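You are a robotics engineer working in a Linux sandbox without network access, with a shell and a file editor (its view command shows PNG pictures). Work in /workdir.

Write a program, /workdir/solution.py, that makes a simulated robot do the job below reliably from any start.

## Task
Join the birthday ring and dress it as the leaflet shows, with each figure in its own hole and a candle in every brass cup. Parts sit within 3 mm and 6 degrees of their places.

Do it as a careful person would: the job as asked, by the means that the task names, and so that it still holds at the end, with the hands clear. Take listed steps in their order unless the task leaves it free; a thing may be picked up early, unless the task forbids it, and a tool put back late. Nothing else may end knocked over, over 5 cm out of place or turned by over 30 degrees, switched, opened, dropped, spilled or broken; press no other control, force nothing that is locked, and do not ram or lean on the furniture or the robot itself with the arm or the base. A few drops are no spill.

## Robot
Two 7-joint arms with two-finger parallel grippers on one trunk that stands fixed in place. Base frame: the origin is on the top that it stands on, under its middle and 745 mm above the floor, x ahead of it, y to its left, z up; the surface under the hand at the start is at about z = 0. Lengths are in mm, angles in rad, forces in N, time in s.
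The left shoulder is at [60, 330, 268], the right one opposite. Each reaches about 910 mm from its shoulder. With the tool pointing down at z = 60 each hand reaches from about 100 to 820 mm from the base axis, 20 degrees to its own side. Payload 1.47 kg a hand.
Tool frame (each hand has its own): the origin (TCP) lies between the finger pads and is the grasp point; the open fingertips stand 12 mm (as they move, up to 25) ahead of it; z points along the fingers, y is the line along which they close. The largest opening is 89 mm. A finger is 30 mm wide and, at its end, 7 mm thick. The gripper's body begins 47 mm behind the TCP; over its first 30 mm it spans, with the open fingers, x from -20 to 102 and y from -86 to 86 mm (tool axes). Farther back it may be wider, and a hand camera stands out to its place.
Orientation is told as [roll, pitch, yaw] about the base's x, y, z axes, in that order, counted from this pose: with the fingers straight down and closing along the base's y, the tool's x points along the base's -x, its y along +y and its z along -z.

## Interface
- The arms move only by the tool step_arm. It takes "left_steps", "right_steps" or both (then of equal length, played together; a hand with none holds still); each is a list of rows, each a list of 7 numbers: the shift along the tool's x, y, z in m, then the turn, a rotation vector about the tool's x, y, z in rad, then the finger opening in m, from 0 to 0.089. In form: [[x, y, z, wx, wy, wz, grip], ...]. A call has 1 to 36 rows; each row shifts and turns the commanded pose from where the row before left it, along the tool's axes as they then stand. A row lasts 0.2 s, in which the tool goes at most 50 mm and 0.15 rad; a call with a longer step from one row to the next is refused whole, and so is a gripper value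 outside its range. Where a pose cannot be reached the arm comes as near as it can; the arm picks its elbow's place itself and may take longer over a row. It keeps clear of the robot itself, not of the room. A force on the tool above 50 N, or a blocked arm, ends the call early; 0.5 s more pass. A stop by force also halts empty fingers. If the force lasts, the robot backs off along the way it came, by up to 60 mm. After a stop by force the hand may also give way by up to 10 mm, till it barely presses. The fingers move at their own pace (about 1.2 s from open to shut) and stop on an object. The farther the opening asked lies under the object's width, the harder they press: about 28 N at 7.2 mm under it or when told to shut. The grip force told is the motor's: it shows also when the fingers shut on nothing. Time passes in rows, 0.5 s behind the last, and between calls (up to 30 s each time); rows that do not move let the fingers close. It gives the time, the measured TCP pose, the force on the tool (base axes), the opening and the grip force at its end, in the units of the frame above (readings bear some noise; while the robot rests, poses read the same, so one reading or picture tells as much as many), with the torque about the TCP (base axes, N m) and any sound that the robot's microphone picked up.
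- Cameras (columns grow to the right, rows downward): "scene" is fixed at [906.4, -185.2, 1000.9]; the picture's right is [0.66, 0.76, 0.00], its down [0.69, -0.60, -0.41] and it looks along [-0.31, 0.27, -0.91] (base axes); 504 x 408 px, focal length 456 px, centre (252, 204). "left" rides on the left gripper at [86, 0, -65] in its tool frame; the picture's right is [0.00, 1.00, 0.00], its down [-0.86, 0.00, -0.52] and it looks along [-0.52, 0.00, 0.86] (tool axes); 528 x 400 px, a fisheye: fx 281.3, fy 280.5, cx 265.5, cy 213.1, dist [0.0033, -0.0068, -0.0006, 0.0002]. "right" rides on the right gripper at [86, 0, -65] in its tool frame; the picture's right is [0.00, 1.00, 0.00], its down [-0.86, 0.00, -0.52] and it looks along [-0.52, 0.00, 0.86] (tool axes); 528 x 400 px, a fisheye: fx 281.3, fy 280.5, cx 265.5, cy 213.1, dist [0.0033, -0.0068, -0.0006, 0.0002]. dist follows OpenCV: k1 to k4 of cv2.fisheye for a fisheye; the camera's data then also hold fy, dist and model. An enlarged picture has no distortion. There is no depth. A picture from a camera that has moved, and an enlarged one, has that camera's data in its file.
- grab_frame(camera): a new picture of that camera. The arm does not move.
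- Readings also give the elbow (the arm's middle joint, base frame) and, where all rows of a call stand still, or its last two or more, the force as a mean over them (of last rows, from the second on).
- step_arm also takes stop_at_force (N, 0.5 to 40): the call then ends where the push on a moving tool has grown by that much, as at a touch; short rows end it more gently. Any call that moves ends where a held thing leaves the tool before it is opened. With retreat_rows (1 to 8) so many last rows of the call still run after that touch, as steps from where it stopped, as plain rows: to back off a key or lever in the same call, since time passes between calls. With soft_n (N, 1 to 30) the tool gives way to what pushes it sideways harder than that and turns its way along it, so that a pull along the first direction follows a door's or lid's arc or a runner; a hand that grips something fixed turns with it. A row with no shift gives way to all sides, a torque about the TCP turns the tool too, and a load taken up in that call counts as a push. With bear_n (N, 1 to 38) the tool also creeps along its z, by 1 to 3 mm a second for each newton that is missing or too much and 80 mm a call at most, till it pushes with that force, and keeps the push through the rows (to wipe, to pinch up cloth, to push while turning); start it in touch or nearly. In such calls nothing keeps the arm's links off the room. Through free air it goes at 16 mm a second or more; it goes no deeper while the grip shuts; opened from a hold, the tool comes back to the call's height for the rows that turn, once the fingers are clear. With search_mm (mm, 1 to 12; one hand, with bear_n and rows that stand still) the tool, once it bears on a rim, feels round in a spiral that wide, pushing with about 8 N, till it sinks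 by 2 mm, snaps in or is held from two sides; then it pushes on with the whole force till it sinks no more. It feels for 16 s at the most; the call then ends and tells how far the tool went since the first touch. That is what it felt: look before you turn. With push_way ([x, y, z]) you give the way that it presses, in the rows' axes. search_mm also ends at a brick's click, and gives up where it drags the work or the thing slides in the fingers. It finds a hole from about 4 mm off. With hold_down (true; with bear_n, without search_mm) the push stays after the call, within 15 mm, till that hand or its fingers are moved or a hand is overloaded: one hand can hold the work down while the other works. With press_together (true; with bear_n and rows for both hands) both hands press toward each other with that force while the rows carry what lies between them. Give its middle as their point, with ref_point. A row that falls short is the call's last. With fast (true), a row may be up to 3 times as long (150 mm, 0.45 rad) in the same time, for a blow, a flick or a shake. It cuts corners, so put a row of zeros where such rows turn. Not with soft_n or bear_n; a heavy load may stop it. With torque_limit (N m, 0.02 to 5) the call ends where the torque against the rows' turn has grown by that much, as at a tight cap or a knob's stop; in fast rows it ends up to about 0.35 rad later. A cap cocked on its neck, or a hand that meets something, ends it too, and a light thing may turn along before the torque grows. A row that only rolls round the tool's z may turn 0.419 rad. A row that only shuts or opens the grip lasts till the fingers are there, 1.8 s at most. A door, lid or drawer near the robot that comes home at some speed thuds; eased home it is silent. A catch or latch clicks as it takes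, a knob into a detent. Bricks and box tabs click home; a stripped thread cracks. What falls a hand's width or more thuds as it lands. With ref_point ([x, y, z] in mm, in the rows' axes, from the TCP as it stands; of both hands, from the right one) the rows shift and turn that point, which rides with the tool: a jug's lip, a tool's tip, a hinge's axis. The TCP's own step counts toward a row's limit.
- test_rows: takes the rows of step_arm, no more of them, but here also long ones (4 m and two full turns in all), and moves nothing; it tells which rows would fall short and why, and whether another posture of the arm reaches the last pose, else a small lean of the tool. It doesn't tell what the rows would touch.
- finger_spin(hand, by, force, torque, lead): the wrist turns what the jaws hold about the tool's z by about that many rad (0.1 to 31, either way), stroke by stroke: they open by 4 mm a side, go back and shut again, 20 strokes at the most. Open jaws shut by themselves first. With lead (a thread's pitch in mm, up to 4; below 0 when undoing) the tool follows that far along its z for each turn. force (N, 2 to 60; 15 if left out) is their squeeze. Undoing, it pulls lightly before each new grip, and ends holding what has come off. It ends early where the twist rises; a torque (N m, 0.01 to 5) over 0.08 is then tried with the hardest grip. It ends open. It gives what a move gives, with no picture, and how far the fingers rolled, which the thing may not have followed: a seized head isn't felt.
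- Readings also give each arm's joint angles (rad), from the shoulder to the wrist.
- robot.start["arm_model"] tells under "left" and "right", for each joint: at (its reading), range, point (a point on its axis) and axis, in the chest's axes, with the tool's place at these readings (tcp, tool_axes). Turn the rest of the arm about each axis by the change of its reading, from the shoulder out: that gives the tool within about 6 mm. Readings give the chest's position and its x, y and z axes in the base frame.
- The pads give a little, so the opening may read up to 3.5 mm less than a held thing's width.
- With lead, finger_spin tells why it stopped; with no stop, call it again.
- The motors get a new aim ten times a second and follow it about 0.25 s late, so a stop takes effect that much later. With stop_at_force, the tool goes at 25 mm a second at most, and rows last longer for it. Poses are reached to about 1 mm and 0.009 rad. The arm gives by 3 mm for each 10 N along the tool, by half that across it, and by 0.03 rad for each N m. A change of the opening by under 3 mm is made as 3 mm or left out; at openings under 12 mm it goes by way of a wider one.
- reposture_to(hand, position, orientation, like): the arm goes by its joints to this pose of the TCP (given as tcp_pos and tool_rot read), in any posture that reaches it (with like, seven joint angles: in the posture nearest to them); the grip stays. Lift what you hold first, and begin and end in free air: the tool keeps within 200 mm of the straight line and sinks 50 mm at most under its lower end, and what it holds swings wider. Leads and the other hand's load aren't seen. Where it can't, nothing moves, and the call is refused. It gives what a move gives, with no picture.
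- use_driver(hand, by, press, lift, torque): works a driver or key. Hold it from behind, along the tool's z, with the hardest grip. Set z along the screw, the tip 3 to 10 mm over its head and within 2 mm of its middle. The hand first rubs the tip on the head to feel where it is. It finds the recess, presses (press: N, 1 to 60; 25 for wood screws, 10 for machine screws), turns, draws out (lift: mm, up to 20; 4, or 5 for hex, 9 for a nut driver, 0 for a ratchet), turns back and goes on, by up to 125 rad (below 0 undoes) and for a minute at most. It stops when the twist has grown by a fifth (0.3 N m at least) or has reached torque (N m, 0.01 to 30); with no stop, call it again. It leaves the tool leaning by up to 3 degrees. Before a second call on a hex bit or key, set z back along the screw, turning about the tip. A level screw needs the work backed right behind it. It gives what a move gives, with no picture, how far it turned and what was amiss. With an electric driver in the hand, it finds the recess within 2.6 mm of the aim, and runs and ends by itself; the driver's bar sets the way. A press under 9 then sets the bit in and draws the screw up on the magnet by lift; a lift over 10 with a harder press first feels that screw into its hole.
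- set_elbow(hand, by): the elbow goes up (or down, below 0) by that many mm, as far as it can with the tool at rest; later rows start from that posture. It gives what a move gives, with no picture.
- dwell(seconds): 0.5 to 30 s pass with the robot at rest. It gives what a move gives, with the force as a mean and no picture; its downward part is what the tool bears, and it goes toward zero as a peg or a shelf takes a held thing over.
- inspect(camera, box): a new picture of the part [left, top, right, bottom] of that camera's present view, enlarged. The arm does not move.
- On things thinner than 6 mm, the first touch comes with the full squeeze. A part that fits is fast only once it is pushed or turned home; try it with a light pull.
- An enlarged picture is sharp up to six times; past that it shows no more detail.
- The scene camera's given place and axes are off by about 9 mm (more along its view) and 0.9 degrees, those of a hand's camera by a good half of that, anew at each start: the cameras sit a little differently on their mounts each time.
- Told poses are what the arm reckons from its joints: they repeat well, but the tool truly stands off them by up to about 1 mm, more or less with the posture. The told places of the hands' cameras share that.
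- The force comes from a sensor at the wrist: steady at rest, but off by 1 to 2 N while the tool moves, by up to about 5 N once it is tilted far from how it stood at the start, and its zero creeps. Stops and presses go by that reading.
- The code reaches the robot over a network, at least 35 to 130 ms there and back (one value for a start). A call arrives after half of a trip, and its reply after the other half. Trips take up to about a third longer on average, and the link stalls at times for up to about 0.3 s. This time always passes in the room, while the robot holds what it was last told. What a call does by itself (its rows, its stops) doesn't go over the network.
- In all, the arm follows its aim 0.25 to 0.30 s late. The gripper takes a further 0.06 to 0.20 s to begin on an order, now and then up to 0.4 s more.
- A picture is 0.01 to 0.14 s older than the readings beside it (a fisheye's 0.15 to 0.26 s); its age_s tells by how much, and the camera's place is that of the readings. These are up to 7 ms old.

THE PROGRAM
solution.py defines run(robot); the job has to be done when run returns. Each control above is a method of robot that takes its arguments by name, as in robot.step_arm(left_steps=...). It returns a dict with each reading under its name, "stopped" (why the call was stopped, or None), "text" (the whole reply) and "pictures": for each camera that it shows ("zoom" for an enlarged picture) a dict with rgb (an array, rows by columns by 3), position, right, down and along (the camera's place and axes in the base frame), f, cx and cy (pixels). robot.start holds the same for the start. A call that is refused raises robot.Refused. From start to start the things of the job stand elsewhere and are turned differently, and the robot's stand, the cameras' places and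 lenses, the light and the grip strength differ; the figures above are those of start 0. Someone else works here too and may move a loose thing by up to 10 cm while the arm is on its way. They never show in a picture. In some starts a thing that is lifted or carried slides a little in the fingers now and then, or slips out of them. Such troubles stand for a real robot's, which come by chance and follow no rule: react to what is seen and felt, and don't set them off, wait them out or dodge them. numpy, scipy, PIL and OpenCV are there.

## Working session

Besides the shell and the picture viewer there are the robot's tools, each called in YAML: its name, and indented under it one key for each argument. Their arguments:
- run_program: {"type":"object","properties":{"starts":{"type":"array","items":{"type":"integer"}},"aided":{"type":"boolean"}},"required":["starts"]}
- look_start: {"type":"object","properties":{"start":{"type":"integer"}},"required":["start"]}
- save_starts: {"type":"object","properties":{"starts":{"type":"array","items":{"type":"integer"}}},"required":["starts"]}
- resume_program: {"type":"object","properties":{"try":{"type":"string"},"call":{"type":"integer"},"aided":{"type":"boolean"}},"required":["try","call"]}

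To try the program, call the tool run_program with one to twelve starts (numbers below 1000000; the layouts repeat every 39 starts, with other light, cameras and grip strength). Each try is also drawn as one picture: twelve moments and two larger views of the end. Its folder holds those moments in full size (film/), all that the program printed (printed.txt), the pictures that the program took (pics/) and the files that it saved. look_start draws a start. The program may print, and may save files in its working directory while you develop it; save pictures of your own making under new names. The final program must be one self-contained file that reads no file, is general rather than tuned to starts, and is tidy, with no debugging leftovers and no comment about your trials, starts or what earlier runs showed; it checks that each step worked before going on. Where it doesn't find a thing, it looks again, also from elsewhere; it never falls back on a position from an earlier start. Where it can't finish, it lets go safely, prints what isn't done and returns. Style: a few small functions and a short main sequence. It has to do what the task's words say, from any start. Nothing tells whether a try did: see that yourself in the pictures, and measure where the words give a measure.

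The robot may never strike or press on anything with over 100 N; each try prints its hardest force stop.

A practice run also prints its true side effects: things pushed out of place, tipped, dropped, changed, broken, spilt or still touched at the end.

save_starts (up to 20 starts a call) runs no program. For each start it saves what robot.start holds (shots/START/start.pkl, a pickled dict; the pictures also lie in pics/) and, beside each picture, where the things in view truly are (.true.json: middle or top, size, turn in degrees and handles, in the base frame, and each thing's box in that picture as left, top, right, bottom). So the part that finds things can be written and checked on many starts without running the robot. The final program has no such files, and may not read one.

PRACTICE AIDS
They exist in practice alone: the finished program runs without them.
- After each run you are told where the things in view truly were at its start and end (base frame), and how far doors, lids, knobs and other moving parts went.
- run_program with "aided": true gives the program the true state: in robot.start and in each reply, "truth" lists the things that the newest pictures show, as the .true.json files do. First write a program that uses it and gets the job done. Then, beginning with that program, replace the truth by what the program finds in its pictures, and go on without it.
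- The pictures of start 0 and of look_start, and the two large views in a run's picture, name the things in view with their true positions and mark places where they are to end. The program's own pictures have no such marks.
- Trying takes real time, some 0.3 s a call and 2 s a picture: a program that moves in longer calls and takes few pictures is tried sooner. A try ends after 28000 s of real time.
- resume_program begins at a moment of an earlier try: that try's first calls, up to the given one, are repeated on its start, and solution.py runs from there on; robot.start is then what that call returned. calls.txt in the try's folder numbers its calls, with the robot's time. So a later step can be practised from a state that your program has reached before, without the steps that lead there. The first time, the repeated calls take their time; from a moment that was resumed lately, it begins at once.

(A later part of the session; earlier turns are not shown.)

```bash
cd /workdir && cat src/f_work.py && cat dev_trace.py && cat lg.sh && cat rp.py && cat ds.py
```

```text
# ------------------------------------------------------------------ handling

Plan = namedtuple("Plan", "cost arm tool held_at")
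PLAY, HOVER = 12, 32


@lru_cache(None)
def grips(shape):
    """The ways to hold a shape: how much each is disliked, and the shape's pose in the tool frame."""
    tip, ways = fingertip(shape.width), []
    choices = (grid(range(-100, 101, 10), (-12, -8, 0, 8, 12), (3, 5, 8, 12)) if shape.is_round
               else grid(range(-20, 21, 10), [0], (4, 7)))
    for hold, (lean, aside, depth) in product(shape.holds, choices):
        held_at = inv(hold @ turn(y=lean) @ DOWN @ shift(aside, 0, depth - tip))
        x, y, z = apply(held_at, shape.corners).T
        if not ((abs(y) > shape.width / 2 + 1.5) & (abs(x) < 17) & (z < tip + 2)).any():
            off_middle = norm((hold[:3, 3] - shape.middle)[:2])
            ways.append(((aside / 10) ** 2 + 5 / depth + off_middle / 40, held_at))
    return ways


def likenesses(shape, pose):
    """All the poses in which a shape looks as it does in this one."""
    if not shape.is_round:
        return pose[None]
    if tilt(pose) > .5:
        pose = shift(*pose[:3, 3]) @ turn(z=np.degrees(np.arctan2(pose[1, 2], pose[0, 2]))) @ turn(y=tilt(pose))
    return pose @ turn(z=np.arange(0, 360, 15))


def awkwardness(tools):
    """A cost for leaning the hand; its fingers have to close along a fairly level line."""
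    lean, slant = tilt(tools @ DOWN), abs(tools[:, 2, 1])
    return np.where((lean < 72) & (slant < .45), (lean / 35) ** 2 + lean / 60 + 3 * slant, np.inf)


def crowding(tools, shape, heights):
    """The awkwardness of each tool pose, with a cost for coming near anything."""
    costs = awkwardness(tools)
    for margin, price in ((1, np.inf), (2.5, 2), (5, .8), (9, .4)):
        able = np.flatnonzero(costs < np.inf)
        points = np.vstack([hand_points(shape.width + play, margin) for play in (0, PLAY)])
        costs[able[heights.clearance(apply(tools[able], points)) < 0]] += price
    return costs


def best_plan(table, part, goals):
    """The best way for one arm to take the part and set it into one of the goals, if there is any."""
    heights, starts = table.heights(part), likenesses(part.shape, part.pose)
    ways = [(dislike + rng.uniform(0, .2), held_at, starts @ inv(held_at), goals @ inv(held_at))
            for dislike, held_at in grips(part.shape)]
    bounds = [dislike + awkwardness(takes).min() + awkwardness(puts).min(initial=np.inf)
              for dislike, _, takes, puts in ways]
    best = Plan(np.inf, None, None, None)
    for i in np.argsort(bounds):
        dislike, held_at, takes, puts = ways[i]
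        if bounds[i] + .5 >= best.cost:
            break
        take_costs = crowding(takes, part.shape, heights)
        if dislike + take_costs.min() >= best.cost:
            continue
        put_costs = crowding(puts, part.shape, heights)
        for arm in table.arms:
            if dislike + take_costs.min() + put_costs.min() + .3 < best.cost:
                cost, tool = easiest(arm, takes, take_costs, heights)
                cost += dislike + (easiest(arm, puts, put_costs, heights)[0] if cost < np.inf else 0)
                best = Plan(cost, arm, tool, held_at) if cost < best.cost else best
    return best if best.arm else None


def raised(tool, height):
    """The tool pose drawn up, in the plane between the fingers."""
    up = unit(np.eye(3)[2] - tool[2, 1] * tool[:3, 1])
    return shift(*up * height / up[2]) @ tool


def take(table, part, plan):
    """Hover over the part, make sure of it, grip it and lift it."""
    arm, tool, shape = plan.arm, plan.tool, part.shape
    arm.grip = shape.width + PLAY
    fingertips = apply(tool, hand_points(arm.grip, 0))[:, 2].min()
    height = part.points[:, 2].max() + 15 - fingertips
    table.go(arm, raised(tool, height))
    sights = table.sights([snap(arm, part.middle, shape.radius + 25)], part)
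    pose, support = fit(sights, part.pose, centred(shape, part.pose), [.3, .3, .03, 1e-4, 1e-4, .003])
    if quality(sights, pose, support) < GOOD or norm(centred(shape, pose) - centred(shape, part.pose)) > 4:
        raise Setback(f"the {part.kind} is not where it was")
    tool = pose @ inv(part.pose) @ tool
    arm.move([raised(tool, height)])
    if arm.move([tool], pace=5, stop_at_force=5):
        if norm((arm.pose - tool)[:3, 3]) > 3:
            raise Setback(f"the hand met something on its way to the {part.kind}")
        arm.move([raised(arm.pose, 1)])
    arm.set_grip(0)
    if abs(arm.read("finger_gap") - shape.width) > 4:
        raise Setback(f"the fingers did not shut on the {part.kind}")
    arm.load, part.held_at, part.pose = part, plan.held_at, None
    arm.move([raised(arm.pose, HOVER)], pace=12)


def see_load(arm):
    """Find how the part lies in the fingers."""
    part, pose = arm.load, arm.pose @ arm.load.held_at
    view = snap(arm, centred(part.shape, pose)[:3, 3], part.shape.radius + 12)
    sights, pads = [Sight(view, part, [])], view.tool @ shift(z=fingertip(part.shape.width) - 7)
    pose, support = fit(sights, view.tool @ part.held_at, pads, [1, .3, 1, .01, .06, .02], (6, 4, 3, 2, 1.3, .8, .5))
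    if quality(sights, pose, support) < GOOD:
        raise Setback(f"the {part.kind} has shifted in the fingers")
    part.held_at = inv(view.tool) @ pose


def best_tool(table, arm, goals):
    """The best tool pose that brings the load into one of the goals."""
    heights, tools = table.heights(), goals @ inv(arm.load.held_at)
    tool = easiest(arm, tools, crowding(tools, arm.load.shape, heights), heights)[1]
    if tool is None:
        raise Setback(f"there is no way to set the {arm.load.kind} down")
    return tool


def line_up(table, arm, place):
    """Hover over the place till the load and the ring, seen together, are in line; gives the pose to go down to."""
    for looks in range(5):
        tool = best_tool(table, arm, likenesses(arm.load.shape, table.goal(place)))
        off = norm(untwist(inv(arm.pose) @ shift(z=HOVER) @ tool).reshape(2, 3), axis=1)
        if looks and (off < [3, .05]).all():
            arm.move([shift(z=HOVER) @ tool])
            return tool
        table.go(arm, shift(z=HOVER) @ tool)
        see_load(arm)
        table.follow_ring([snap(arm, (table.goal(place) @ shift(z=20))[:3, 3], 110)])
    raise Setback(f"the {arm.load.kind} does not come into line with its place")


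def let_go(arm):
    part, arm.load = arm.load, None
    part.pose = arm.pose @ part.held_at
    arm.set_grip(part.shape.width + PLAY)
    arm.move([raised(arm.pose, HOVER)], pace=12)


def insert(table, arm, place):
    """Lower the load into its place and press it home; if it catches, line it up anew."""
    part = arm.load
    for _ in range(4):
        tool = line_up(table, arm, place)
        arm.move([shift(z=-1) @ tool], pace=3, stop_at_force=5)
        arm.hold_still(3, bear_n=8, push_way=(-arm.pose[2, :3]).tolist())
        if (arm.pose - tool)[2, 3] < 3:
            let_go(arm)
            part.pose, part.place = table.goal(place), place
            return table.check_ring()
        arm.move([shift(z=HOVER) @ tool], pace=8)
    raise Setback(f"the {part.kind} does not go into its place")


def set_down(table, arm, berths):
    """Lower the load onto a free spot till it touches."""
    tool = best_tool(table, arm, berths)
    table.go(arm, shift(z=HOVER / 2) @ tool)
    goal = tool @ arm.load.held_at
    see_load(arm)
    tool = best_tool(table, arm, goal[None])
    arm.move([shift(z=HOVER / 2) @ tool])
    arm.move([shift(z=-5) @ tool], pace=2, stop_at_force=3)
    let_go(arm)


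def move_aside(table, part):
    """Move a part to a free spot, as upright as it can be set there; tells whether there was a way."""
    for rest in part.shape.rests:
        berths = table.berths(part, rest)
        if tilt(rest) < tilt(part.pose) + 20 and (plan := best_plan(table, part, berths)):
            take(table, part, plan)
            set_down(table, plan.arm, berths)
            part.stands_free = tilt(rest) < 1
            return True
    return False


def in_the_way(table, part):
    """The loose parts that lie on this one or on the ring's site, the uppermost first."""
    def covers(other):
        points = apply(part.pose, part.shape.cloud)
        return other.middle[2] > part.middle[2] and (Heights([other]).under(points) > points[:, 2]).mean() > .05

    return sorted((other for other in table.loose(part)
                   if covers(other) or norm((other.points - table.centre())[:, :2], axis=1).min() < SITE),
                  key=lambda other: -other.middle[2])


def advance(table, place):
    """Fill the place, or else do one move that makes way for that."""
    goal = table.goal(place)
    part = min((part for part in table.loose() if part.kind == place.kind), default=None,
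               key=lambda part: norm(part.middle - goal[:3, 3]))
    if not part or not table.locate(part):
        raise Setback(f"a {place.kind} is missing")
    movers = in_the_way(table, part)
    if not movers:
        if plan := best_plan(table, part, likenesses(part.shape, goal)):
            take(table, part, plan)
            return insert(table, plan.arm, place)
        gaps = {other: min(norm(other.middle - spot) for spot in (part.middle, goal[:3, 3])) for other in table.loose(part)}
        movers = sorted((other for other in gaps if gaps[other] < 150), key=gaps.get)
        movers.insert(len(movers) * part.stands_free, part)
    for mover in movers:
        if mover is not part and not table.locate(mover):
            raise Setback(f"a {mover.kind} is missing")
        if move_aside(table, mover):
            return
    raise Setback(f"there is no way to take the {part.kind}")


def free_hands(table):
    """After a setback, set down whatever a hand still holds and draw the hands back."""
    for arm in table.arms:
        if arm.load and arm.read("finger_gap") > 5:
            put_away(table, arm)
        arm.load = None
        if arm.grip == 0:
            arm.set_grip(arm.read("finger_gap") + PLAY)
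        if arm.pose[2, 3] < 150:
            arm.move([raised(arm.pose, 60)], pace=12)
    table.rest(*table.arms)


def put_away(table, arm):
    """Lower a load that cannot be used till it touches, over a free spot if there is a way to one."""
    part = arm.load
    try:
        berths = np.concatenate([table.berths(part, rest) for rest in part.shape.rests])
        table.go(arm, shift(z=HOVER) @ best_tool(table, arm, berths))
    except Setback as setback:
        print(f"Setback: {setback}.")
    arm.load = None
    arm.move([shift(z=-150) @ arm.pose], pace=3, stop_at_force=3)
    arm.set_grip(part.shape.width + PLAY)


# ------------------------------------------------------------------- the job

def run(robot):
    table, in_order = Table(robot), False
    for _ in range(60):
        try:
            if not in_order:
                free_hands(table) if table.calibrated else table.calibrate()
                table.survey()
                in_order = True
            if not table.unfilled():
                break
            advance(table, table.unfilled()[0])
        except Setback as setback:
            print(f"Setback: {setback}.")
            in_order = False
    free_hands(table)
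    for place in table.unfilled():
        print(f"Not done: the {place.kind} at the {place.quarter} quarter.")


import pickle, time, traceback, builtins
class D: t=0; n=0; table=None; q=0; sup=0; truth=[]; calls=0; depth=0
def r(x,k=1): return np.round(x,k).tolist()
def log(*a): print(f"{D.t:6.0f} c{D.calls} v{D.n}",*a,file=D.log)
def desc(p): return None if p is None else f"{r(p[:3,3])} t{tilt(p):.0f} h{heading(p):.1f}"
def vs(t,pose=None):
    pose=t.pose if pose is None else pose
    key={'cup':'candle cup','candle':'birthday candle'}.get(t.kind,t.kind)
    c=[x for x in D.truth if key in x['name']]
    if not c or pose is None: return ''
    mid=apply(pose,t.shape.middle[None])[0]+(pose[:3,2]*2 if t.kind=='candle' else 0); x=min(c,key=lambda x:norm(mid-x['centre']))
    return f"[err {r(mid-x['centre'])} true tilt {x['tilt']}]"
class Spy:
    def __init__(s,rb): s.rb=rb; s.start=rb.start; s.Refused=rb.Refused
    def __getattr__(s,n):
        def f(**k):
            D.calls+=1; o=getattr(s.rb,n)(**k); D.t=o.get('time',D.t); D.truth=o.get('truth') or D.truth
            if o.get('stopped') or 'bear_n' in k or 'hud' in o.get('text',''):
                side='left' if 'left_steps' in k else 'right'
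                log('  ',n,{a:b for a,b in k.items() if a in('bear_n','stop_at_force')},'stopped:',o.get('stopped'),o.get(side+'_tcp_pos'),o.get(side+'_force'),o.get(side+'_finger_gap'),o.get('sound',''))
            return o
        return f
def wrap(owner,name,after=None,before=None):
    g=globals(); f=getattr(owner,name) if owner else g[name]
    def w(*a,**k):
        b=before(*a,**k) if before else None; t0=time.process_time()
        try: o=f(*a,**k)
        except Setback as e:
            if not hasattr(e,'seen'): e.seen=1; log('!! SETBACK in',name,e,f'q={D.q:.2f}')
            raise
        D.dt=time.process_time()-t0
        if after: after(o,b,*a,**k)
        return o
    setattr(owner,name,w) if owner else g.__setitem__(name,w)
def rec(v,b,arm,target=None,radius=None):
    D.n+=1; T=D.table; lens={k:x for k,x in v.lens.items() if k!='rgb'}
    jpg=cv2.imencode('.jpg',v.lens['rgb'],[cv2.IMWRITE_JPEG_QUALITY,96,cv2.IMWRITE_JPEG_SAMPLING_FACTOR,cv2.IMWRITE_JPEG_SAMPLING_FACTOR_444])[1]
    things=[T.board,T.leaflet,*T.parts]
    pickle.dump(dict(n=D.n,side=arm.side,lens=lens,jpg=jpg,tool=v.tool,gap=v.gap,mount=arm.mount,grey=arm.grey,target=target,radius=radius,truth=D.truth,why=[f.name for f in traceback.extract_stack()],
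        load=things.index(arm.load) if arm.load else None,world=[(t.kind,t.pose,bool(t.place),t.held_at) for t in things]),D.rec); D.rec.flush()
def delta(a,b,frame): return r(untwist(inv(frame)@b@inv(a)@frame)*[1,1,1,57.3,57.3,57.3])
wrap(None,'snap',rec)
wrap(None,'quality',lambda o,b,s,p,sup:(setattr(D,'q',o),setattr(D,'sup',sup),setattr(D,'pose',p)))
wrap(None,'surest',lambda o,b,f:setattr(D,'q',o[1]))
wrap(None,'refine',lambda o,b,*a:setattr(D,'ref',o))
wrap(Table,'__init__',lambda o,b,T,rb:setattr(D,'table',T))
wrap(Table,'calibrate',lambda o,b,T:log('calibrated',desc(T.green.pose),vs(T.green),[r(untwist(a.mount)*[1,1,1,57,57,57]) for a in T.arms]))
wrap(Table,'find',lambda o,b,T,p,v:log('  find',p.kind,desc(p.pose),vs(p)) if T.surveyed or p.pose is None or tilt(p.pose)>10 else None)
Table.surveyed=False
wrap(Table,'survey',lambda o,b,T:(setattr(T,'surveyed',True),log('survey',f'{D.dt:.0f}s board',desc(T.board.pose),'leaflet',desc(T.leaflet.pose))))
wrap(Table,'locate',lambda o,b,T,p:log('  locate',p.kind,desc(p.pose),f'q={D.q:.2f}',vs(p)))
wrap(Table,'follow_ring',lambda o,b,T,v:log('  ring',len(v),delta(b,T.green.pose,shift(*T.centre())),f'q={D.q:.2f}'),lambda T,v:T.green.pose)
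wrap(Table,'sits',lambda o,b,T,p,v:log('  sits',o,p.kind,r(apply(D.ref[0],p.shape.middle[None])[0]-p.middle),f't{tilt(D.ref[0]):.0f} q={D.ref[1]:.2f}',vs(p)) if not o or p is D.last else None)
wrap(Table,'check_ring'); wrap(Table,'look'); wrap(Arm,'travel'); wrap(Arm,'step')
wrap(Arm,'move',lambda o,b,a,w,**k:log('   fell short',a.side,r(untwist(inv(a.pose)@w[-1]),2),r(a.read('joint angles'),2)) if o=='it fell short' else None)
wrap(None,'advance',None,lambda T,p:log('== advance',p.kind,p.quarter))
def planned(o,b,T,p,g):
    if not o: return log('  no plan',p.kind,len(g),f'{D.dt:.0f}s')
    h=inv(p.shape.holds[0])@inv(o.held_at)
    log('  plan',p.kind,len(g),o.arm.side,f'cost {o.cost:.1f} lean {tilt(o.tool@DOWN):.0f} phi {tilt(h@DOWN):.0f} hold at {r(inv(h)[:3,3],0)} {D.dt:.0f}s')
wrap(None,'best_plan',planned)
wrap(None,'take',lambda o,b,T,p,pl:(setattr(D,'last',p),log('  took',p.kind,delta(b,D.pose,centred(p.shape,b)),f'q={D.q:.2f} gap',pl.arm.read('finger_gap'))),lambda T,p,pl:p.pose)
wrap(None,'see_load',lambda o,b,a:log('  load',delta(b,a.load.held_at,shift(z=15)),f'q={D.q:.2f} gap',a.read('finger_gap'),vs(a.load,a.pose@a.load.held_at)),lambda a:a.load.held_at)
wrap(None,'line_up',lambda o,b,T,a,p:log('  lined up',r(o[:3,3]),f'lean {tilt(o@DOWN):.0f}',r(a.read('joint angles'))))
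for n in ('insert','set_down','best_tool','move_aside','put_away'): wrap(None,n,None,(lambda n:lambda *a:log('  ',n) if n not in('insert','best_tool') else None)(n))
_run=run
def run(robot):
    D.log=open('log.txt','w',buffering=1); D.rec=open('rec.pkl','wb'); D.last=None; cv2.setNumThreads(1)
    try: _run(Spy(robot))
    except Exception: log(traceback.format_exc()); raise
    log('END',f'cpu {time.process_time():.0f}s')
#!/bin/bash
# lg.sh run from to : compact log
sed -E "s/stopped: stopped in (row [0-9]+) \((left|right) hand\): the force on the tool changed by as much as was asked[^[]*/touch \1 /; s/step_arm //; s/\{'stop_at_force': ([0-9.]+)\}/g\1/; s/\{'bear_n': ([0-9.]+)\} stopped: None/bear\1/; s/ true tilt / T/; s/, /,/g; s/  +/ /g; s/-0\.0([],])/0\1/g; s/\b0\.0([],])/0\1/g" runs/$1*/log.txt | sed -n "${2:-1},${3:-\$}p" | cut -c1-${W:-170}
"""replay helpers for rec.pkl"""
from off import *
def records(run):
    f=open(glob.glob(f'runs/{run}*')[0]+'/rec.pkl','rb');R={}
    try:
        while 1: d=pickle.load(f);R[d['n']]=d
    except EOFError: return R
ST=pickle.load(open('shots/0/start.pkl','rb'))
class NoBot: start=ST
def build(d):
    """view, things, load"""
    a=FakeArm(NoBot,d['side']);a.pose=d['tool'];a.gap=d['gap'];a.mount=d['mount'];a.grey=d['grey'];W=[]
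    for k,p,pl,h in d['world']: t=Thing(k);t.pose=p;t.place=pl;t.held_at=h;W.append(t)
    a.load=W[d['load']] if d['load'] is not None else None
    v=View(dict(d['lens'],rgb=cv2.imdecode(d['jpg'],1)),a);v.W=W;v.d=d
    return v
def known(v,*wo): return [t for t in v.W if t.pose is not None and t not in wo]
def draw(v,pairs,k=1):
    im=cv2.resize(v.lens['rgb'],None,fx=k,fy=k,interpolation=cv2.INTER_CUBIC)
    for t,pose,others,col in pairs:
        P,N,*_=Sight(v,t,others).outline(pose,max(1.,t.shape.radius/100)) if 1 else 0
        if len(P)==0: continue
        for u in (v.pixels(P)+.5)*k-.5: cv2.circle(im,(int(u[0]*16),int(u[1]*16)),10,col,-1,shift=4)
    return im
MAG=(255,0,255);CY=(0,255,255)
def show(run,ns,cols=3,scale=1,k=1):
    R=records(run);ims=[]
    for n in ns:
        v=build(R[n]);pairs=[(t,t.pose,known(v,t),MAG) for t in known(v) if v.shows(t.middle) or t.shape.radius>60]
        if v.load: pairs.append((v.load,v.tool@v.load.held_at,[],CY))
        im=draw(v,pairs,k);cv2.putText(im,str(n),(5,20),0,.7,(255,255,255),2);ims.append(im)
    sheet(ims,cols,scale=scale)
if __name__=='__main__': show(sys.argv[1],[int(a) for a in sys.argv[2:]])
"""datasets: groups (kind, views, others, pose, truth)"""
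from rp import *
import e12
def tkey(k): return {'cup':'candle cup','candle':'birthday candle'}.get(k,k)
def nearest_truth(d,k,p):
    c=[x for x in d['truth'] if tkey(k) in x['name']]
    return min(c,key=lambda x:norm(p-x['centre'])) if c else None
def old_groups():
    for s in STARTS:
        arms,V=loadviews(s);W=e12.truthworld(s)
        for h,a in arms.items(): a.mount,a.grey=e12.M[s,h]
        for tag in sorted({v.tag for v in V if v.tag.startswith('close')}):
            P=np.array(tag.split()[1:],float);C=[v for v in V if v.tag==tag]
            for t in W[2:]:
                if t.kind=='leaflet' or norm((t.middle-P)[:2])>75 or not t.shape.is_round: continue
                O=[o for o in W if o is not t and o.ok]
                p=t.pose if t.ok else search_near([Sight(v,t,O) for v in C],np.array(t.centre),5)[0]
                if p is not None: yield t.kind,C,O,p,dict(centre=t.centre,tilt=t.tilt),f'old{s}'
def new_groups(run,kinds,limit=10):
    R=records(run);cnt={}
    ns=[n for n,d in R.items() if 'locate' in d['why']]
    for i in range(0,len(ns)-2,3):
        if ns[i+2]!=ns[i]+2: continue
        d=R[ns[i]]
        for j,(k,p,pl,h) in enumerate(d['world']):
            if p is None or k not in kinds or pl: continue
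            mid=apply(p,SHAPES[k].middle[None])[0];x=nearest_truth(d,k,mid)
            if norm(mid-d['target'])>(60 if k=='candle' else 5) or x is None or norm(mid-x['centre'])>6 or cnt.get(k,0)>=limit: continue
            cnt[k]=cnt.get(k,0)+1;V=[build(R[n]) for n in ns[i:i+3]]
            if x['tilt']==0: p=shift(*x['centre'][:2],x['foot_top_z'][0])
            yield k,V,known(V[0],V[0].W[j]),p,x,f'{run}/{ns[i]}'
def hand_groups(run,kinds,limit=10):
    R=records(run);cnt={};last=-9
    for n,d in R.items():
        if 'see_load' in d['why']:
            first=n-last>2;last=n;k=d['world'][d['load']][0]
            if not first or k not in kinds or cnt.get(k,0)>=limit: continue
            cnt[k]=cnt.get(k,0)+1;v=build(d);p=v.tool@v.load.held_at
            yield k,[v],None,p,nearest_truth(d,k,apply(p,SHAPES[k].middle[None])[0]),f'{run}/{n}'
def sights_of(k,V,O,shape=None):
    t=Thing(k,shape)
    if O is None: V[0].load.shape=t.shape;t=V[0].load
    return [Sight(v,t,O or []) for v in V]
```

```bash
cd /workdir; cat off.py; cat e12.py | head -80; cat e18.py; cat e14.py; ls runs; du -sh runs
```

```text
"""offline helpers"""
import glob,pickle,types,time,sys,subprocess
src=''.join(open(f).read() for f in sorted(glob.glob('/workdir/src/[a-z]_*.py'))); open('/workdir/tmp/cur.py','w').write(src)
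sys.path.insert(0,'/workdir/tmp')
from cur import *
from truth import truth
from known import KNOWN
class FakeArm(Arm):
    pose=None
    def read(s,n): return s.gap
def loadviews(s,pat='runs/01[45]_start%d'):
    st=pickle.load(open(f'shots/{s}/start.pkl','rb')); r=types.SimpleNamespace(start=st); arms={h:FakeArm(r,h) for h in('left','right')}; V=[]
    for tag,side,pic,tool,gap in pickle.load(open(glob.glob(pat%s)[0]+'/views.pkl','rb')):
        a=arms[side];a.pose=tool;a.gap=gap;v=View(pic,a);v.tag=tag;V.append(v)
    return arms,V
STARTS=[0,1,4,7,13,19,26,27,32,38]
def overlay(v,things,k=1):
    im=cv2.resize(v.lens['rgb'],None,fx=k,fy=k,interpolation=cv2.INTER_CUBIC)
    for t in things:
        if t.pose is None: continue
        P,N,*_=Sight(v,t,[]).outline(t.pose,max(1.,t.shape.radius/100))
        for u in (v.pixels(P)+.5)*k-.5: cv2.circle(im,(int(u[0]*16),int(u[1]*16)),6,(255,0,255),-1,shift=4)
    return im
def sheet(ims,cols,name='tmp/a.png',scale=1):
    h=max(i.shape[0] for i in ims);w=max(i.shape[1] for i in ims);S=np.zeros((h*-(-len(ims)//cols),w*cols,3),np.uint8)
    for k,i in enumerate(ims): S[k//cols*h:k//cols*h+i.shape[0],k%cols*w:k%cols*w+i.shape[1]]=i
    cv2.imwrite(name,cv2.resize(S,None,fx=scale,fy=scale,interpolation=cv2.INTER_AREA)[...,::-1])
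from off import *
M=pickle.load(open('tmp/mounts.pkl','rb'))
def truthworld(s):
    _,bx,by,lf,_=KNOWN[s]; out=[]
    b=Thing('board');b.pose=shift(bx,by);g=Thing('green');g.pose=shift(bx-108.6,by,9)@turn(z=180);out=[b,g];b.ok=g.ok=True
    for x in truth(s):
        n=x['name']
        if 'green' in n: continue
        k='leaflet' if 'leaflet' in n else 'cup' if 'cup' in n else 'candle' if 'candle' in n else n.split()[0] if 'quarter' in n else n.split()[1]
        t=Thing(k);t.ok=x['tilt']<1;t.tilt=x['tilt'];t.centre=x['centre']
        if k=='leaflet': t.pose=shift(*x['centre'][:2])@turn(z=x['yaw']-90)@shift(96)
        elif 'quarter' in n: t.pose=shift(*x['centre'][:2],x['centre'][2]-10)@turn(z=x['yaw']+90)@shift(8.6)
        else: t.pose=shift(*x['centre'][:2],x['foot_top_z'][0]) if t.ok else shift(*x['centre'])@shift(*-t.shape.middle)
        out.append(t)
    return out
if __name__=='__main__':
  D={}
  for s in STARTS:
    arms,V=loadviews(s);W=truthworld(s)
    for h,a in arms.items(): a.mount,a.grey=M[s,h]
    b=W[0].pose
    for v in V:
        if v.tag=='over': continue
        P=[apply(b,grid((-150,175),(-560,560),(0,)))];lab=['table'];top=[0]
        for t in W:
            if not t.ok: P.append(t.middle+grid(*[(-t.shape.radius,t.shape.radius)]*2,(-20,20)));lab.append('bad');top.append(500);continue
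            for p,c in t.shape.pieces: c=apply(t.pose,c);P.append(c);lab.append(p+':'+t.kind);top.append(c[:,2].max())
        for bx in finger_boxes(v.gap): P.append(apply(v.tool,grid(*bx)));lab.append('black:hand');top.append(600)
        P.append(apply(v.tool,grid(*BODY_BOXES[0])));lab.append('bad');top.append(700)
        names=sorted(set(lab));im=np.full(v.size,-1,np.float32)
        for i in np.argsort(top,kind='stable'):
            c=P[i]
            if lab[i] in('table','grey:board'):
                lo,hi=c.min(0),c.max(0);L=[grid((x,x+(hi[0]-lo[0])/8),(y,y+(hi[1]-lo[1])/16),(hi[2],)) for x in np.linspace(lo[0],hi[0],9)[:-1] for y in np.linspace(lo[1],hi[1],17)[:-1]]
            else: L=[c]
            m=v.draw(L,[1]*len(L))>0; im[m]=names.index(lab[i])
        k=5 if v.tag=='survey' else 11
        ok=(cv2.dilate(im,np.ones((k,k)))==cv2.erode(im,np.ones((k,k))))&(v.lens['rgb'].max(2)>4)
        col=cv2.GaussianBlur(v.colour,(0,0),.6)-v.arm.grey
        for i,n in enumerate(names):
            c=col[ok&(im==i)]
            if len(c): D.setdefault(n,[]).append(c[rng.choice(len(c),min(len(c),300),replace=False)])
  D={k:np.vstack(v) for k,v in D.items()};pickle.dump(D,open('tmp/colours.pkl','wb'))
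  for k,v in D.items(): print(k,len(v),np.round(np.percentile(v,[5,50,95],axis=0).T,2).tolist())
from ds import *
P=("wood",0,7,1,8,12,8)
PROF={"toadstool":[P,("stem",12,11,15,11,38,9),("red",38,18.5,42,18.5,48,17,54,12,57,6,58,1)],
"fir":[P,("green",12,16.5,22,16.5,36,10),("green",36,13.7,39,13.7,52,7),("green",52,9.7,55,9.7,70,1)],
"gnome":[P,("blue",12,12.6,26,12.6,39,7.5),("wood",39,7,42.5,9.7,49,9.7),("blue",49,11.2,72,1)],
"acorn":[P,("brown",12,9.5,19,13,37,13.5),("brown",37,15,44,15,49.5,11,51.5,2),("brown",51,2.2,59,1.8)],
"cup":[("brass",*P[1:]),("brass",12,12.5,14.5,14.5),("brass",14.5,9.7,28.5,9.7)],
"candle":[("wax",0,6,68,6,75,1.7)]}
def bundle(k,G):
    prof=PROF[k];th=np.concatenate([p[1:] for p in prof]).astype(float).reshape(-1,2);th0=th.copy();ix=np.cumsum([0]+[len(p)//2 for p in prof])
    segs=[(i,i+1) for a,b in zip(ix,ix[1:]) for i in range(a,b-1)];poses=[g[3] for g in G]
    for it in range(7):
        sh=turned(20,20,*[(p[0],*th[a:b].ravel()) for p,a,b in zip(prof,ix,ix[1:])]);H=np.zeros((th.size,)*2);gr=np.zeros(th.size);sup=[];err=[]
        for j,(_,V,O,_,x,name) in enumerate(G):
            S=sights_of(k,V,O,sh);lee=np.array([3,3,3,.1,.1,.1]) if x['tilt']>0 and O is not None else np.array([3,3,3,1e-3,1e-3,1e-3]) if O is not None else np.array([1,1,1,.01,.01,.01])
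            poses[j],s=fit(S,poses[j],centred(sh,poses[j]),lee,(3,2,1.3,.8) if it==0 else (1.3,.8));p=poses[j];sup.append(s)
            err.append(apply(p,sh.middle[None])[0]-x['centre'])
            if s<.45: continue
            A=[];b=[];w=[]
            for sg in S:
                m=sg.edges(p,.8)
                if m is None: continue
                X,N,F,W=m;L=apply(inv(p),X);zr=np.c_[L[:,2],np.hypot(L[:,0],L[:,1])];a,e=th[[s[0] for s in segs]],th[[s[1] for s in segs]]
                t=(((zr[:,None]-a)*(e-a)).sum(2)/((e-a)**2).sum(1)).clip(0,1);bi=norm(a+t[...,None]*(e-a)-zr[:,None],axis=2).argmin(1);t=t[np.arange(len(X)),bi]
                f=lambda Y:((sg.view.pixels(Y)-F)*N).sum(1);r0=f(X);rad=unit(L*[1,1,0])@p[:3,:3].T
                dz,dr=(f(X+.01*p[:3,2])-r0)*100,(f(X+.01*rad)-r0)*100;J=np.zeros((len(X),len(th),2));ii=np.arange(len(X))
                for end,wt in((0,1-t),(1,t)): J[ii,np.array(segs)[bi,end]]+=wt[:,None]*np.c_[dz,dr]
                c=centred(sh,p);Jp=np.array([(f(apply(c@twist(e*1e-4)@inv(c),X))-r0)*1e4 for e in np.eye(6)]).T
                A.append(np.c_[J.reshape(len(X),-1),Jp]);b.append(r0);w.append(W/(1+(r0/.35)**2)*(.4 if O is None else 1))
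            if not A: continue
            A,b,w=np.vstack(A),np.concatenate(b),np.concatenate(w);M=(A.T*w)@A;v=(A.T*w)@b;n=th.size;Dm=inv(M[n:,n:]+np.diag(lee**-2.))
            H+=M[:n,:n]-M[:n,n:]@Dm@M[n:,:n];gr+=v[:n]-M[:n,n:]@Dm@v[n:]
        pr=np.full(th.shape,3.);pr[0,0]=pr[-1,0]=1e5
        if k!='candle': pr[2,0]=pr[3,0]=1e5
        pr=pr.ravel();th=th-np.linalg.solve(H+np.diag(pr),gr+pr*(th-th0).ravel()).reshape(-1,2)
    print(k,len(G),'support',np.round(np.median(sup),2),'err',np.round(np.median(err,0),2))
    for p,a,b in zip(prof,ix,ix[1:]): print('   ',p[0],np.round(th[a:b],2).tolist())
if __name__=='__main__':
    G=list(old_groups())
    for r in ('016_start5','016_start8'): G+=list(new_groups(r,PROF))+list(hand_groups(r,PROF,5))
    for k in PROF: bundle(k,[g for g in G if g[0]==k])
from e12 import *
from multiprocessing import Pool
def one(s):
    cv2.setNumThreads(1)
    arms,V=loadviews(s);W=truthworld(s);out=[];ims=[]
    for h,a in arms.items(): a.mount,a.grey=M[s,h]
    for tag in sorted({v.tag for v in V if v.tag.startswith('close')}):
        P=np.array(tag.split()[1:],float);C=[v for v in V if v.tag==tag];sh=[]
        for t in W[2:]:
            if t.kind=='leaflet' or norm((t.middle-P)[:2])>55: continue
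            t0=time.time();S=[Sight(v,t,[o for o in W if o is not t and o.ok]) for v in C]
            pose,q=search_near(S,np.array(t.centre)+rng.normal(0,2,3),5)
            n=Thing(t.kind);n.pose=pose;sh.append(n)
            if pose is None: out.append(f'{t.kind} none');continue
            e=norm(n.middle-t.centre);da=tilt(pose)-t.tilt
            out.append(f"{'!!' if e>4 or abs(da)>6 else ''}{t.kind[:4]}{t.tilt} {q:.2f} {e:.1f}/{da:.0f}")
        ims+=[overlay(v,sh) for v in C]
    sheet(ims,4,f'tmp/c{s}.png',.7)
    return f'{s} '+' | '.join(out)
if __name__=='__main__':
    for o in Pool(2).imap(one,[int(a) for a in sys.argv[1:]] or STARTS): print(o)
002_start1
004_start9
005_start14
005_start5
005_start7
005_start9
006_start9
007_start9
008_start9
009_start0
009_start17
009_start19
009_start20
010_start9
011_start9
012_start9
013_start9
014_start0
014_start19
015_start1
015_start13
015_start20
015_start26
015_start27
015_start32
015_start38
015_start4
015_start7
016_start5
016_start8
1.5G	runs
```

View /workdir/start0/pics/000_scene.png

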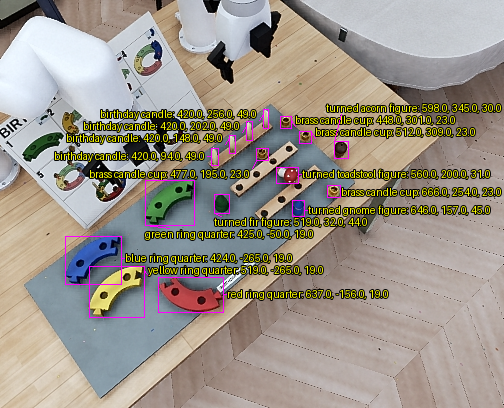

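```bash
cd /workdir && ./lg.sh 016_start8 1 130
```

```text
 88 c37 v10 calibrated [466.6,-99.7,9.0] t0 h179.9 [err [0.3,0.1,0] T0] [[1.4,-2.6,-8.1,-0.6,-0.1,0.1],[-5.6,0.8,-4.9,-0.2,-0.4,0.2]]
 151 c62 v22 survey 55s board [575.3,-99.2,0] t0 h0.1 leaflet [397.5,-51.4,0] t0 h-1.2
 151 c62 v22 == advance yellow green
 213 c73 v25 locate yellow [563.5,-356.6,9.2] t0 h-4.1 q=0.80 [err [0.9,0.1,0.2] T0]
 230 c82 v28 locate cup [565.6,-17.7,8.9] t0 h155.2 q=0.74 [err [0.6,0.3,0.2] T0]
 230 c82 v28 move_aside
 230 c82 v28 plan cup 60 right cost 1.2 lean 0 phi 0 hold at [0,0,20.0] 0s
 242 c89 v29 took cup [0.2,0,0,0,0,0] q=0.73 gap 20.4
 242 c89 v29 set_down
 245 c92 v30 load [-0.2,0.1,-1.1,-0.1,-1.0,0] q=0.60 gap 20.4 [err [0.3,-0.9,0.8] T0]
 249 c94 v30 g3 touch row 10 [648.5,-226.1,50.6] [-1.0,-0.4,0.3] 20.4 
 251 c96 v30 == advance yellow green
 271 c106 v33 locate yellow [563.3,-356.7,9.1] t0 h-4.3 q=0.77 [err [0.7,0.1,0.1] T0]
 271 c106 v33 plan yellow 1 right cost 1.4 lean 0 phi 0 hold at [0,0,16.0] 0s
 284 c113 v34 took yellow [0.2,0,0,0,0,0.1] q=0.74 gap 44.9
 289 c116 v35 load [0.9,0.1,0,-0.1,-0.3,-0.4] q=0.83 gap 44.9 [err [0.7,0.3,0.3] T0]
 290 c118 v36 ring 1 [0.9,0.9,0,0,0,0.4] q=0.87
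 291 c119 v36 lined up [545.4,-177.1,36.9] lean 0 [0.4,0.4,-0.1,2.1,0.1,0.7,0.3]
 294 c120 v36 g5 touch row 12 [546.3,-177.5,36.5] [-0.6,-0.3,0] 44.9 
 296 c121 v36 bear8 [546.8,-177.3,36.5] [-4.2,-0.3,9.0] 44.9 
 312 c132 v39 ring 3 [0.3,0.2,0,0,0,0.5] q=0.76
 312 c132 v39 sits True yellow [0,-0.1,0.4] t0 q=0.75 [err [0.8,0.5,0] T0]
 312 c132 v39 == advance red yellow
 332 c141 v42 locate red [708.4,-359.8,9.1] t0 h-30.5 q=0.92 [err [0.1,-0.3,0.1] T0]
 332 c141 v42 plan red 1 right cost 1.2 lean 0 phi 0 hold at [0,0,16.0] 0s
 343 c148 v43 took red [0.1,0,0,0,0,0] q=0.91 gap 44.9
 347 c151 v44 load [0.1,0.9,0.2,0,-0.5,0.9] q=0.83 gap 44.9 [err [0.7,0.2,-0.3] T1]
 348 c153 v45 ring 1 [0.1,0.1,0,0,0,-0.2] q=0.91
 349 c154 v45 lined up [624.6,-99.2,37.1] lean 1 [0,0.7,0.4,1.6,-0.3,0.9,-1.0]
 352 c155 v45 g5 touch row 12 [624.4,-98.9,37.5] [-1.2,-0.3,0.4] 44.9 
 353 c156 v45 bear8 [625.5,-98.5,37.5] [-3.8,-2.2,9.1] 44.9 
 373 c167 v48 ring 3 [0.7,-0.5,0,0,0,-0.1] q=0.75
 373 c167 v48 sits True red [0,0,0.1] t0 q=0.91 [err [0.3,0,0] T0]
 373 c167 v48 == advance blue red
 392 c176 v51 locate blue [462.6,-420.5,8.9] t0 h-5.6 q=0.88 [err [1.0,0.5,-0.1] T0]
 392 c176 v51 plan blue 1 right cost 1.6 lean 0 phi 0 hold at [0,0,16.0] 0s
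 403 c183 v52 took blue [0.2,-0.1,0,0,0,0] q=0.89 gap 44.9
 409 c186 v53 load [-1.1,0.6,-0.7,0.1,-0.3,0.8] q=0.72 gap 44.9 [err [0.6,-0.1,0.3] T0]
 410 c188 v54 ring 1 [0,0.3,0,0,0,-0.1] q=0.87
 411 c189 v54 lined up [546.1,-21.7,36.2] lean 0 [0.5,0.5,0.1,1.8,-0.1,0.8,-2.5]
 413 c190 v54 g5 touch row 8 [545.9,-21.9,53.7] [-0.5,-0.2,-1.0] 44.9 
 414 c191 v54 bear8 [546.1,-21.9,43.0] [-1.0,0,-1.1] 44.9 
 418 c195 v55 load [0.3,0.4,-0.1,0,-0.1,-0.1] q=0.73 gap 44.9 [err [0.9,0,0.2] T1]
 419 c197 v56 ring 1 [0.9,-0.6,0,0,0,-0.3] q=0.77
 420 c198 v56 lined up [547.6,-22.7,36.1] lean 0 [0.5,0.6,0.1,1.8,-0.1,0.8,-2.5]
 424 c200 v56 bear8 [547.6,-22.3,36.5] [-3.3,-1.9,6.8] 44.9 
 442 c211 v59 ring 3 [-1.0,0,0,0,0,0.1] q=0.70
 442 c211 v59 sits True blue [-0.1,0,-0.5] t0 q=0.87 [err [0.4,0,0] T0]
 442 c211 v59 == advance cup green
 460 c220 v62 locate cup [649.1,-225.4,8.7] t0 h-79.6 q=0.69 [err [0.1,0.6,0] T0]
 460 c220 v62 plan cup 24 right cost 1.1 lean 0 phi 0 hold at [0,0,20.0] 0s
 470 c227 v63 took cup [0.1,-0.1,0,0,0,0] q=0.68 gap 19.9
 474 c230 v64 load [0.1,0.4,-1.6,0.1,-0.7,0] q=0.54 gap 19.9 [err [0,0.5,0.2] T1]
 474 c232 v65 ring 1 [0.2,0.1,0,0,0,0] q=0.84
 476 c233 v65 lined up [475.5,-70.2,57.3] lean 1 [0.3,0.3,0.3,2.1,-0.1,0.8,-2.6]
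 479 c234 v65 g5 touch row 12 [474.4,-69.8,57.9] [-1.1,-0.6,0.1] 19.9 
 480 c235 v65 bear8 [475.6,-68.9,57.9] [-3.8,-1.4,9.1] 19.9 
 498 c246 v68 ring 3 [-0.2,0.1,0,0,0,-0.1] q=0.87
 498 c246 v68 sits True cup [0.8,0.5,0] t2 q=0.62 [err [0.3,0.1,0.3] T0]
 498 c246 v68 == advance cup yellow
 529 c258 v71 locate cup [693.4,94.5,8.8] t0 h-108.5 q=0.66 [err [-0.6,-0.5,0.1] T0]
 529 c258 v71 plan cup 24 left cost 1.5 lean 0 phi 0 hold at [0,0,20.0] 0s
 540 c265 v72 took cup [0,-0.1,0,0,0,0] q=0.73 gap 19.9
 544 c268 v73 load [0.9,0.6,-0.1,-0.1,-0.6,0] q=0.59 gap 19.9 [err [-0.2,-0.7,0.2] T1]
 545 c270 v74 ring 1 [-0.9,-1.2,0,0,0,0] q=0.86
 547 c271 v74 lined up [515.8,-174.0,58.8] lean 1 [0.8,0.9,0.2,1.1,-0.1,1.1,1.3]
 551 c273 v74 bear8 [516.5,-173.9,58.9] [-1.7,2.2,7.4] 19.2 
 576 c285 v77 ring 3 [1.2,1.0,0,0,0,0] q=0.87
 576 c285 v77 sits True cup [-0.3,0.3,-0.5] t0 q=0.67 [err [0.1,-0.1,0.3] T0]
 576 c285 v77 == advance cup red
 598 c295 v80 locate cup [525.5,173.3,9.4] t0 h-72.5 q=0.74 [err [-0.5,-0.7,0.7] T0]
 598 c295 v80 plan cup 24 right cost 1.7 lean 0 phi 0 hold at [0,0,20.0] 0s
 619 c304 v81 took cup [0.9,0.8,0,0,0,0] q=0.66 gap 20.4
 623 c307 v82 load [0.7,-0.7,0.2,0,-0.5,0] q=0.59 gap 20.4 [err [0.6,0.3,0.5] T0]
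 624 c309 v83 ring 1 [0,0.2,0,0,0,0] q=0.87
 625 c310 v83 lined up [620.4,-129.8,59.1] lean 1 [0.4,0.6,0,1.7,0,0.9,0.7]
 629 c312 v83 bear8 [621.3,-129.6,59.0] [-2.8,-1.5,8.3] 20.4 
 658 c324 v86 ring 3 [0.2,-0.3,0,0,0,0] q=0.87
 658 c324 v86 sits False cup [-0.8,0.4,-2.0] t7 q=0.64 [err [0.3,-0.2,0.3] T0]
 674 c333 v89 sits False cup [-0.8,0.6,-2.2] t7 q=0.67 [err [0.3,-0.2,0.3] T0]
 674 c333 v89 !! SETBACK in check_ring a cup does not sit in its place q=0.67
 765 c362 v101 find cup [619.9,-129.5,16.8] t4 h-38.5 [err [-0.1,0.5,0.1] T0]
 765 c362 v101 survey 16s board [576.1,-105.6,0] t0 h-0.0 leaflet [397.3,-51.4,0] t0 h-1.2
 765 c362 v101 == advance cup yellow
 798 c372 v104 locate cup [621.2,-128.9,17.0] t1 h-38.6 q=0.67 [err [0.4,0.8,0.2] T0]
 798 c372 v104 plan cup 24 right cost 1.7 lean 1 phi 0 hold at [0,0,20.0] 0s
 809 c379 v105 took cup [0.1,0,0,0,0,0] q=0.67 gap 20.4
 812 c382 v106 load [0.3,-0.5,-0.6,0.1,1.1,0] q=0.62 gap 20.4 [err [0.6,-0.6,0.7] T2]
 813 c384 v107 ring 1 [0.2,-0.2,0,0,0,0.2] q=0.79
 814 c385 v107 lined up [475.1,-131.2,58.4] lean 1 [0.3,0.2,0.1,2.3,0,0.7,1.4]
 817 c386 v107 g5 touch row 12 [475.0,-130.7,58.8] [0,-0.2,0] 20.4 
 818 c387 v107 bear8 [475.5,-130.5,58.6] [-3.6,-1.9,9.6] 20.4 
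 840 c398 v110 ring 3 [-0.2,0.4,0,0,0,0.1] q=0.79
 840 c398 v110 sits False yellow [0.1,-0.1,0.2] t1 q=0.46 [err [-49.2,20.7,0] T0]
 866 c408 v113 sits False yellow [0.7,0,0.1] t0 q=0.45 [err [-49.2,20.7,0] T0]
 866 c408 v113 !! SETBACK in check_ring a yellow does not sit in its place q=0.45
 960 c438 v125 find yellow [548.6,-179.3,9.6] t0 h-90.1 [err [0.7,0.4,0.6] T0]
 960 c438 v125 survey 16s board [575.3,-99.3,0] t0 h0.1 leaflet [396.7,-51.8,0] t0 h-1.1
 960 c438 v125 == advance yellow green
 1002 c449 v128 locate yellow [548.8,-179.0,9.3] t0 h-89.8 q=0.80 [err [0.9,0.6,0.3] T0]
 1002 c449 v128 plan yellow 1 right cost 1.7 lean 0 phi 0 hold at [-16.0,-2.0,16.0] 0s
 1018 c456 v129 took yellow [0,0.1,0,0,0,0] q=0.87 gap 44.4
 1021 c459 v130 load [0.1,0,0.5,0.1,0,0.5] q=0.67 gap 44.4 [err [0.2,0.2,-0.3] T1]
 1022 c461 v131 ring 1 [0.4,0.9,0,0,0,-0.3] q=0.91
 1023 c462 v131 lined up [564.0,-175.5,37.4] lean 0 [0.1,0.4,0.2,2.0,-0.1,0.7,0.2]
 1027 c464 v131 bear8 [565.1,-175.7,37.6] [-2.8,-2.0,7.0] 44.4 
 1054 c476 v134 ring 3 [0.3,-0.2,0,0,0,0.2] q=0.80
 1054 c476 v134 sits True yellow [0,0,0.1] t0 q=0.79 [err [0.9,0.7,0] T0]
 1054 c476 v134 sits False cup [-1.0,0.3,-2.3] t7 q=0.64 [err [0.5,0.2,0.3] T0]
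 1072 c485 v137 sits False cup [2.9,-5.0,4.0] t39 q=0.02 [err [104.2,43.4,0.3] T0]
 1097 c495 v140 sits False cup [-2.3,3.8,3.8] t29 q=0.01 [err [104.2,43.4,0.3] T0]
 1097 c495 v140 !! SETBACK in check_ring a cup does not sit in its place q=0.01
 1178 c524 v152 find cup [518.2,-172.4,16.5] t0 h141.5 [err [0.2,0.6,-0.3] T0]
 1178 c524 v152 survey 18s board [575.4,-98.9,0] t0 h0.0 leaflet [398.1,-51.8,0] t0 h-1.3
 1178 c524 v152 == advance cup red
 1216 c534 v155 locate cup [518.5,-172.8,16.6] t0 h140.5 q=0.63 [err [0.5,0.2,-0.2] T0]
 1216 c534 v155 plan cup 24 right cost 1.7 lean 0 phi 0 hold at [0,0,20.0] 0s
 1229 c541 v156 took cup [-0.1,0,0,0,0,0] q=0.66 gap 20.4
 1232 c544 v157 load [0.8,-0.4,-0.5,0,-0.5,0] q=0.60 gap 20.4 [err [1.0,0.4,0.3] T0]
 1233 c546 v158 ring 1 [0,0.3,0,0,0,-0.8] q=0.81
 1235 c547 v158 lined up [626.3,-93.3,58.4] lean 1 [0.3,0.6,0.1,1.6,-0.1,0.9,0.9]
 1237 c548 v158 g5 touch row 10 [626.5,-92.8,70.6] [-0.8,-0.3,-0.1] 20.4 
 1238 c549 v158 bear8 [627.0,-92.5,70.5] [-2.0,-1.0,7.9] 19.9 
 1240 c550 v158 fell short right [0.6,-0.18,-6.33,0,0.01,0] [0.29,0.64,0.14,1.58,-0.1,0.93,0.9]
 1242 c553 v159 load [0.5,-0.2,-0.5,-0.1,-0.6,0] q=0.62 gap 19.9 [err [1.0,0.3,0.2] T0]
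 1243 c555 v160 ring 1 [0.1,0.2,0,0,0,0.1] q=0.80
 1244 c556 v160 lined up [625.7,-92.9,58.0] lean 1 [0.3,0.6,0.1,1.6,-0.1,0.9,0.9]
 1247 c557 v160 g5 touch row 9 [625.2,-91.8,70.5] [-0.1,-0.3,-0.6] 19.9 
 1248 c558 v160 bear8 [626.5,-91.5,70.4] [-2.8,-1.8,9.2] 19.9 
 1249 c559 v160 fell short right [0.58,-1.25,-7.55,0,0.01,0] [0.29,0.63,0.13,1.6,-0.1,0.91,0.89]
```

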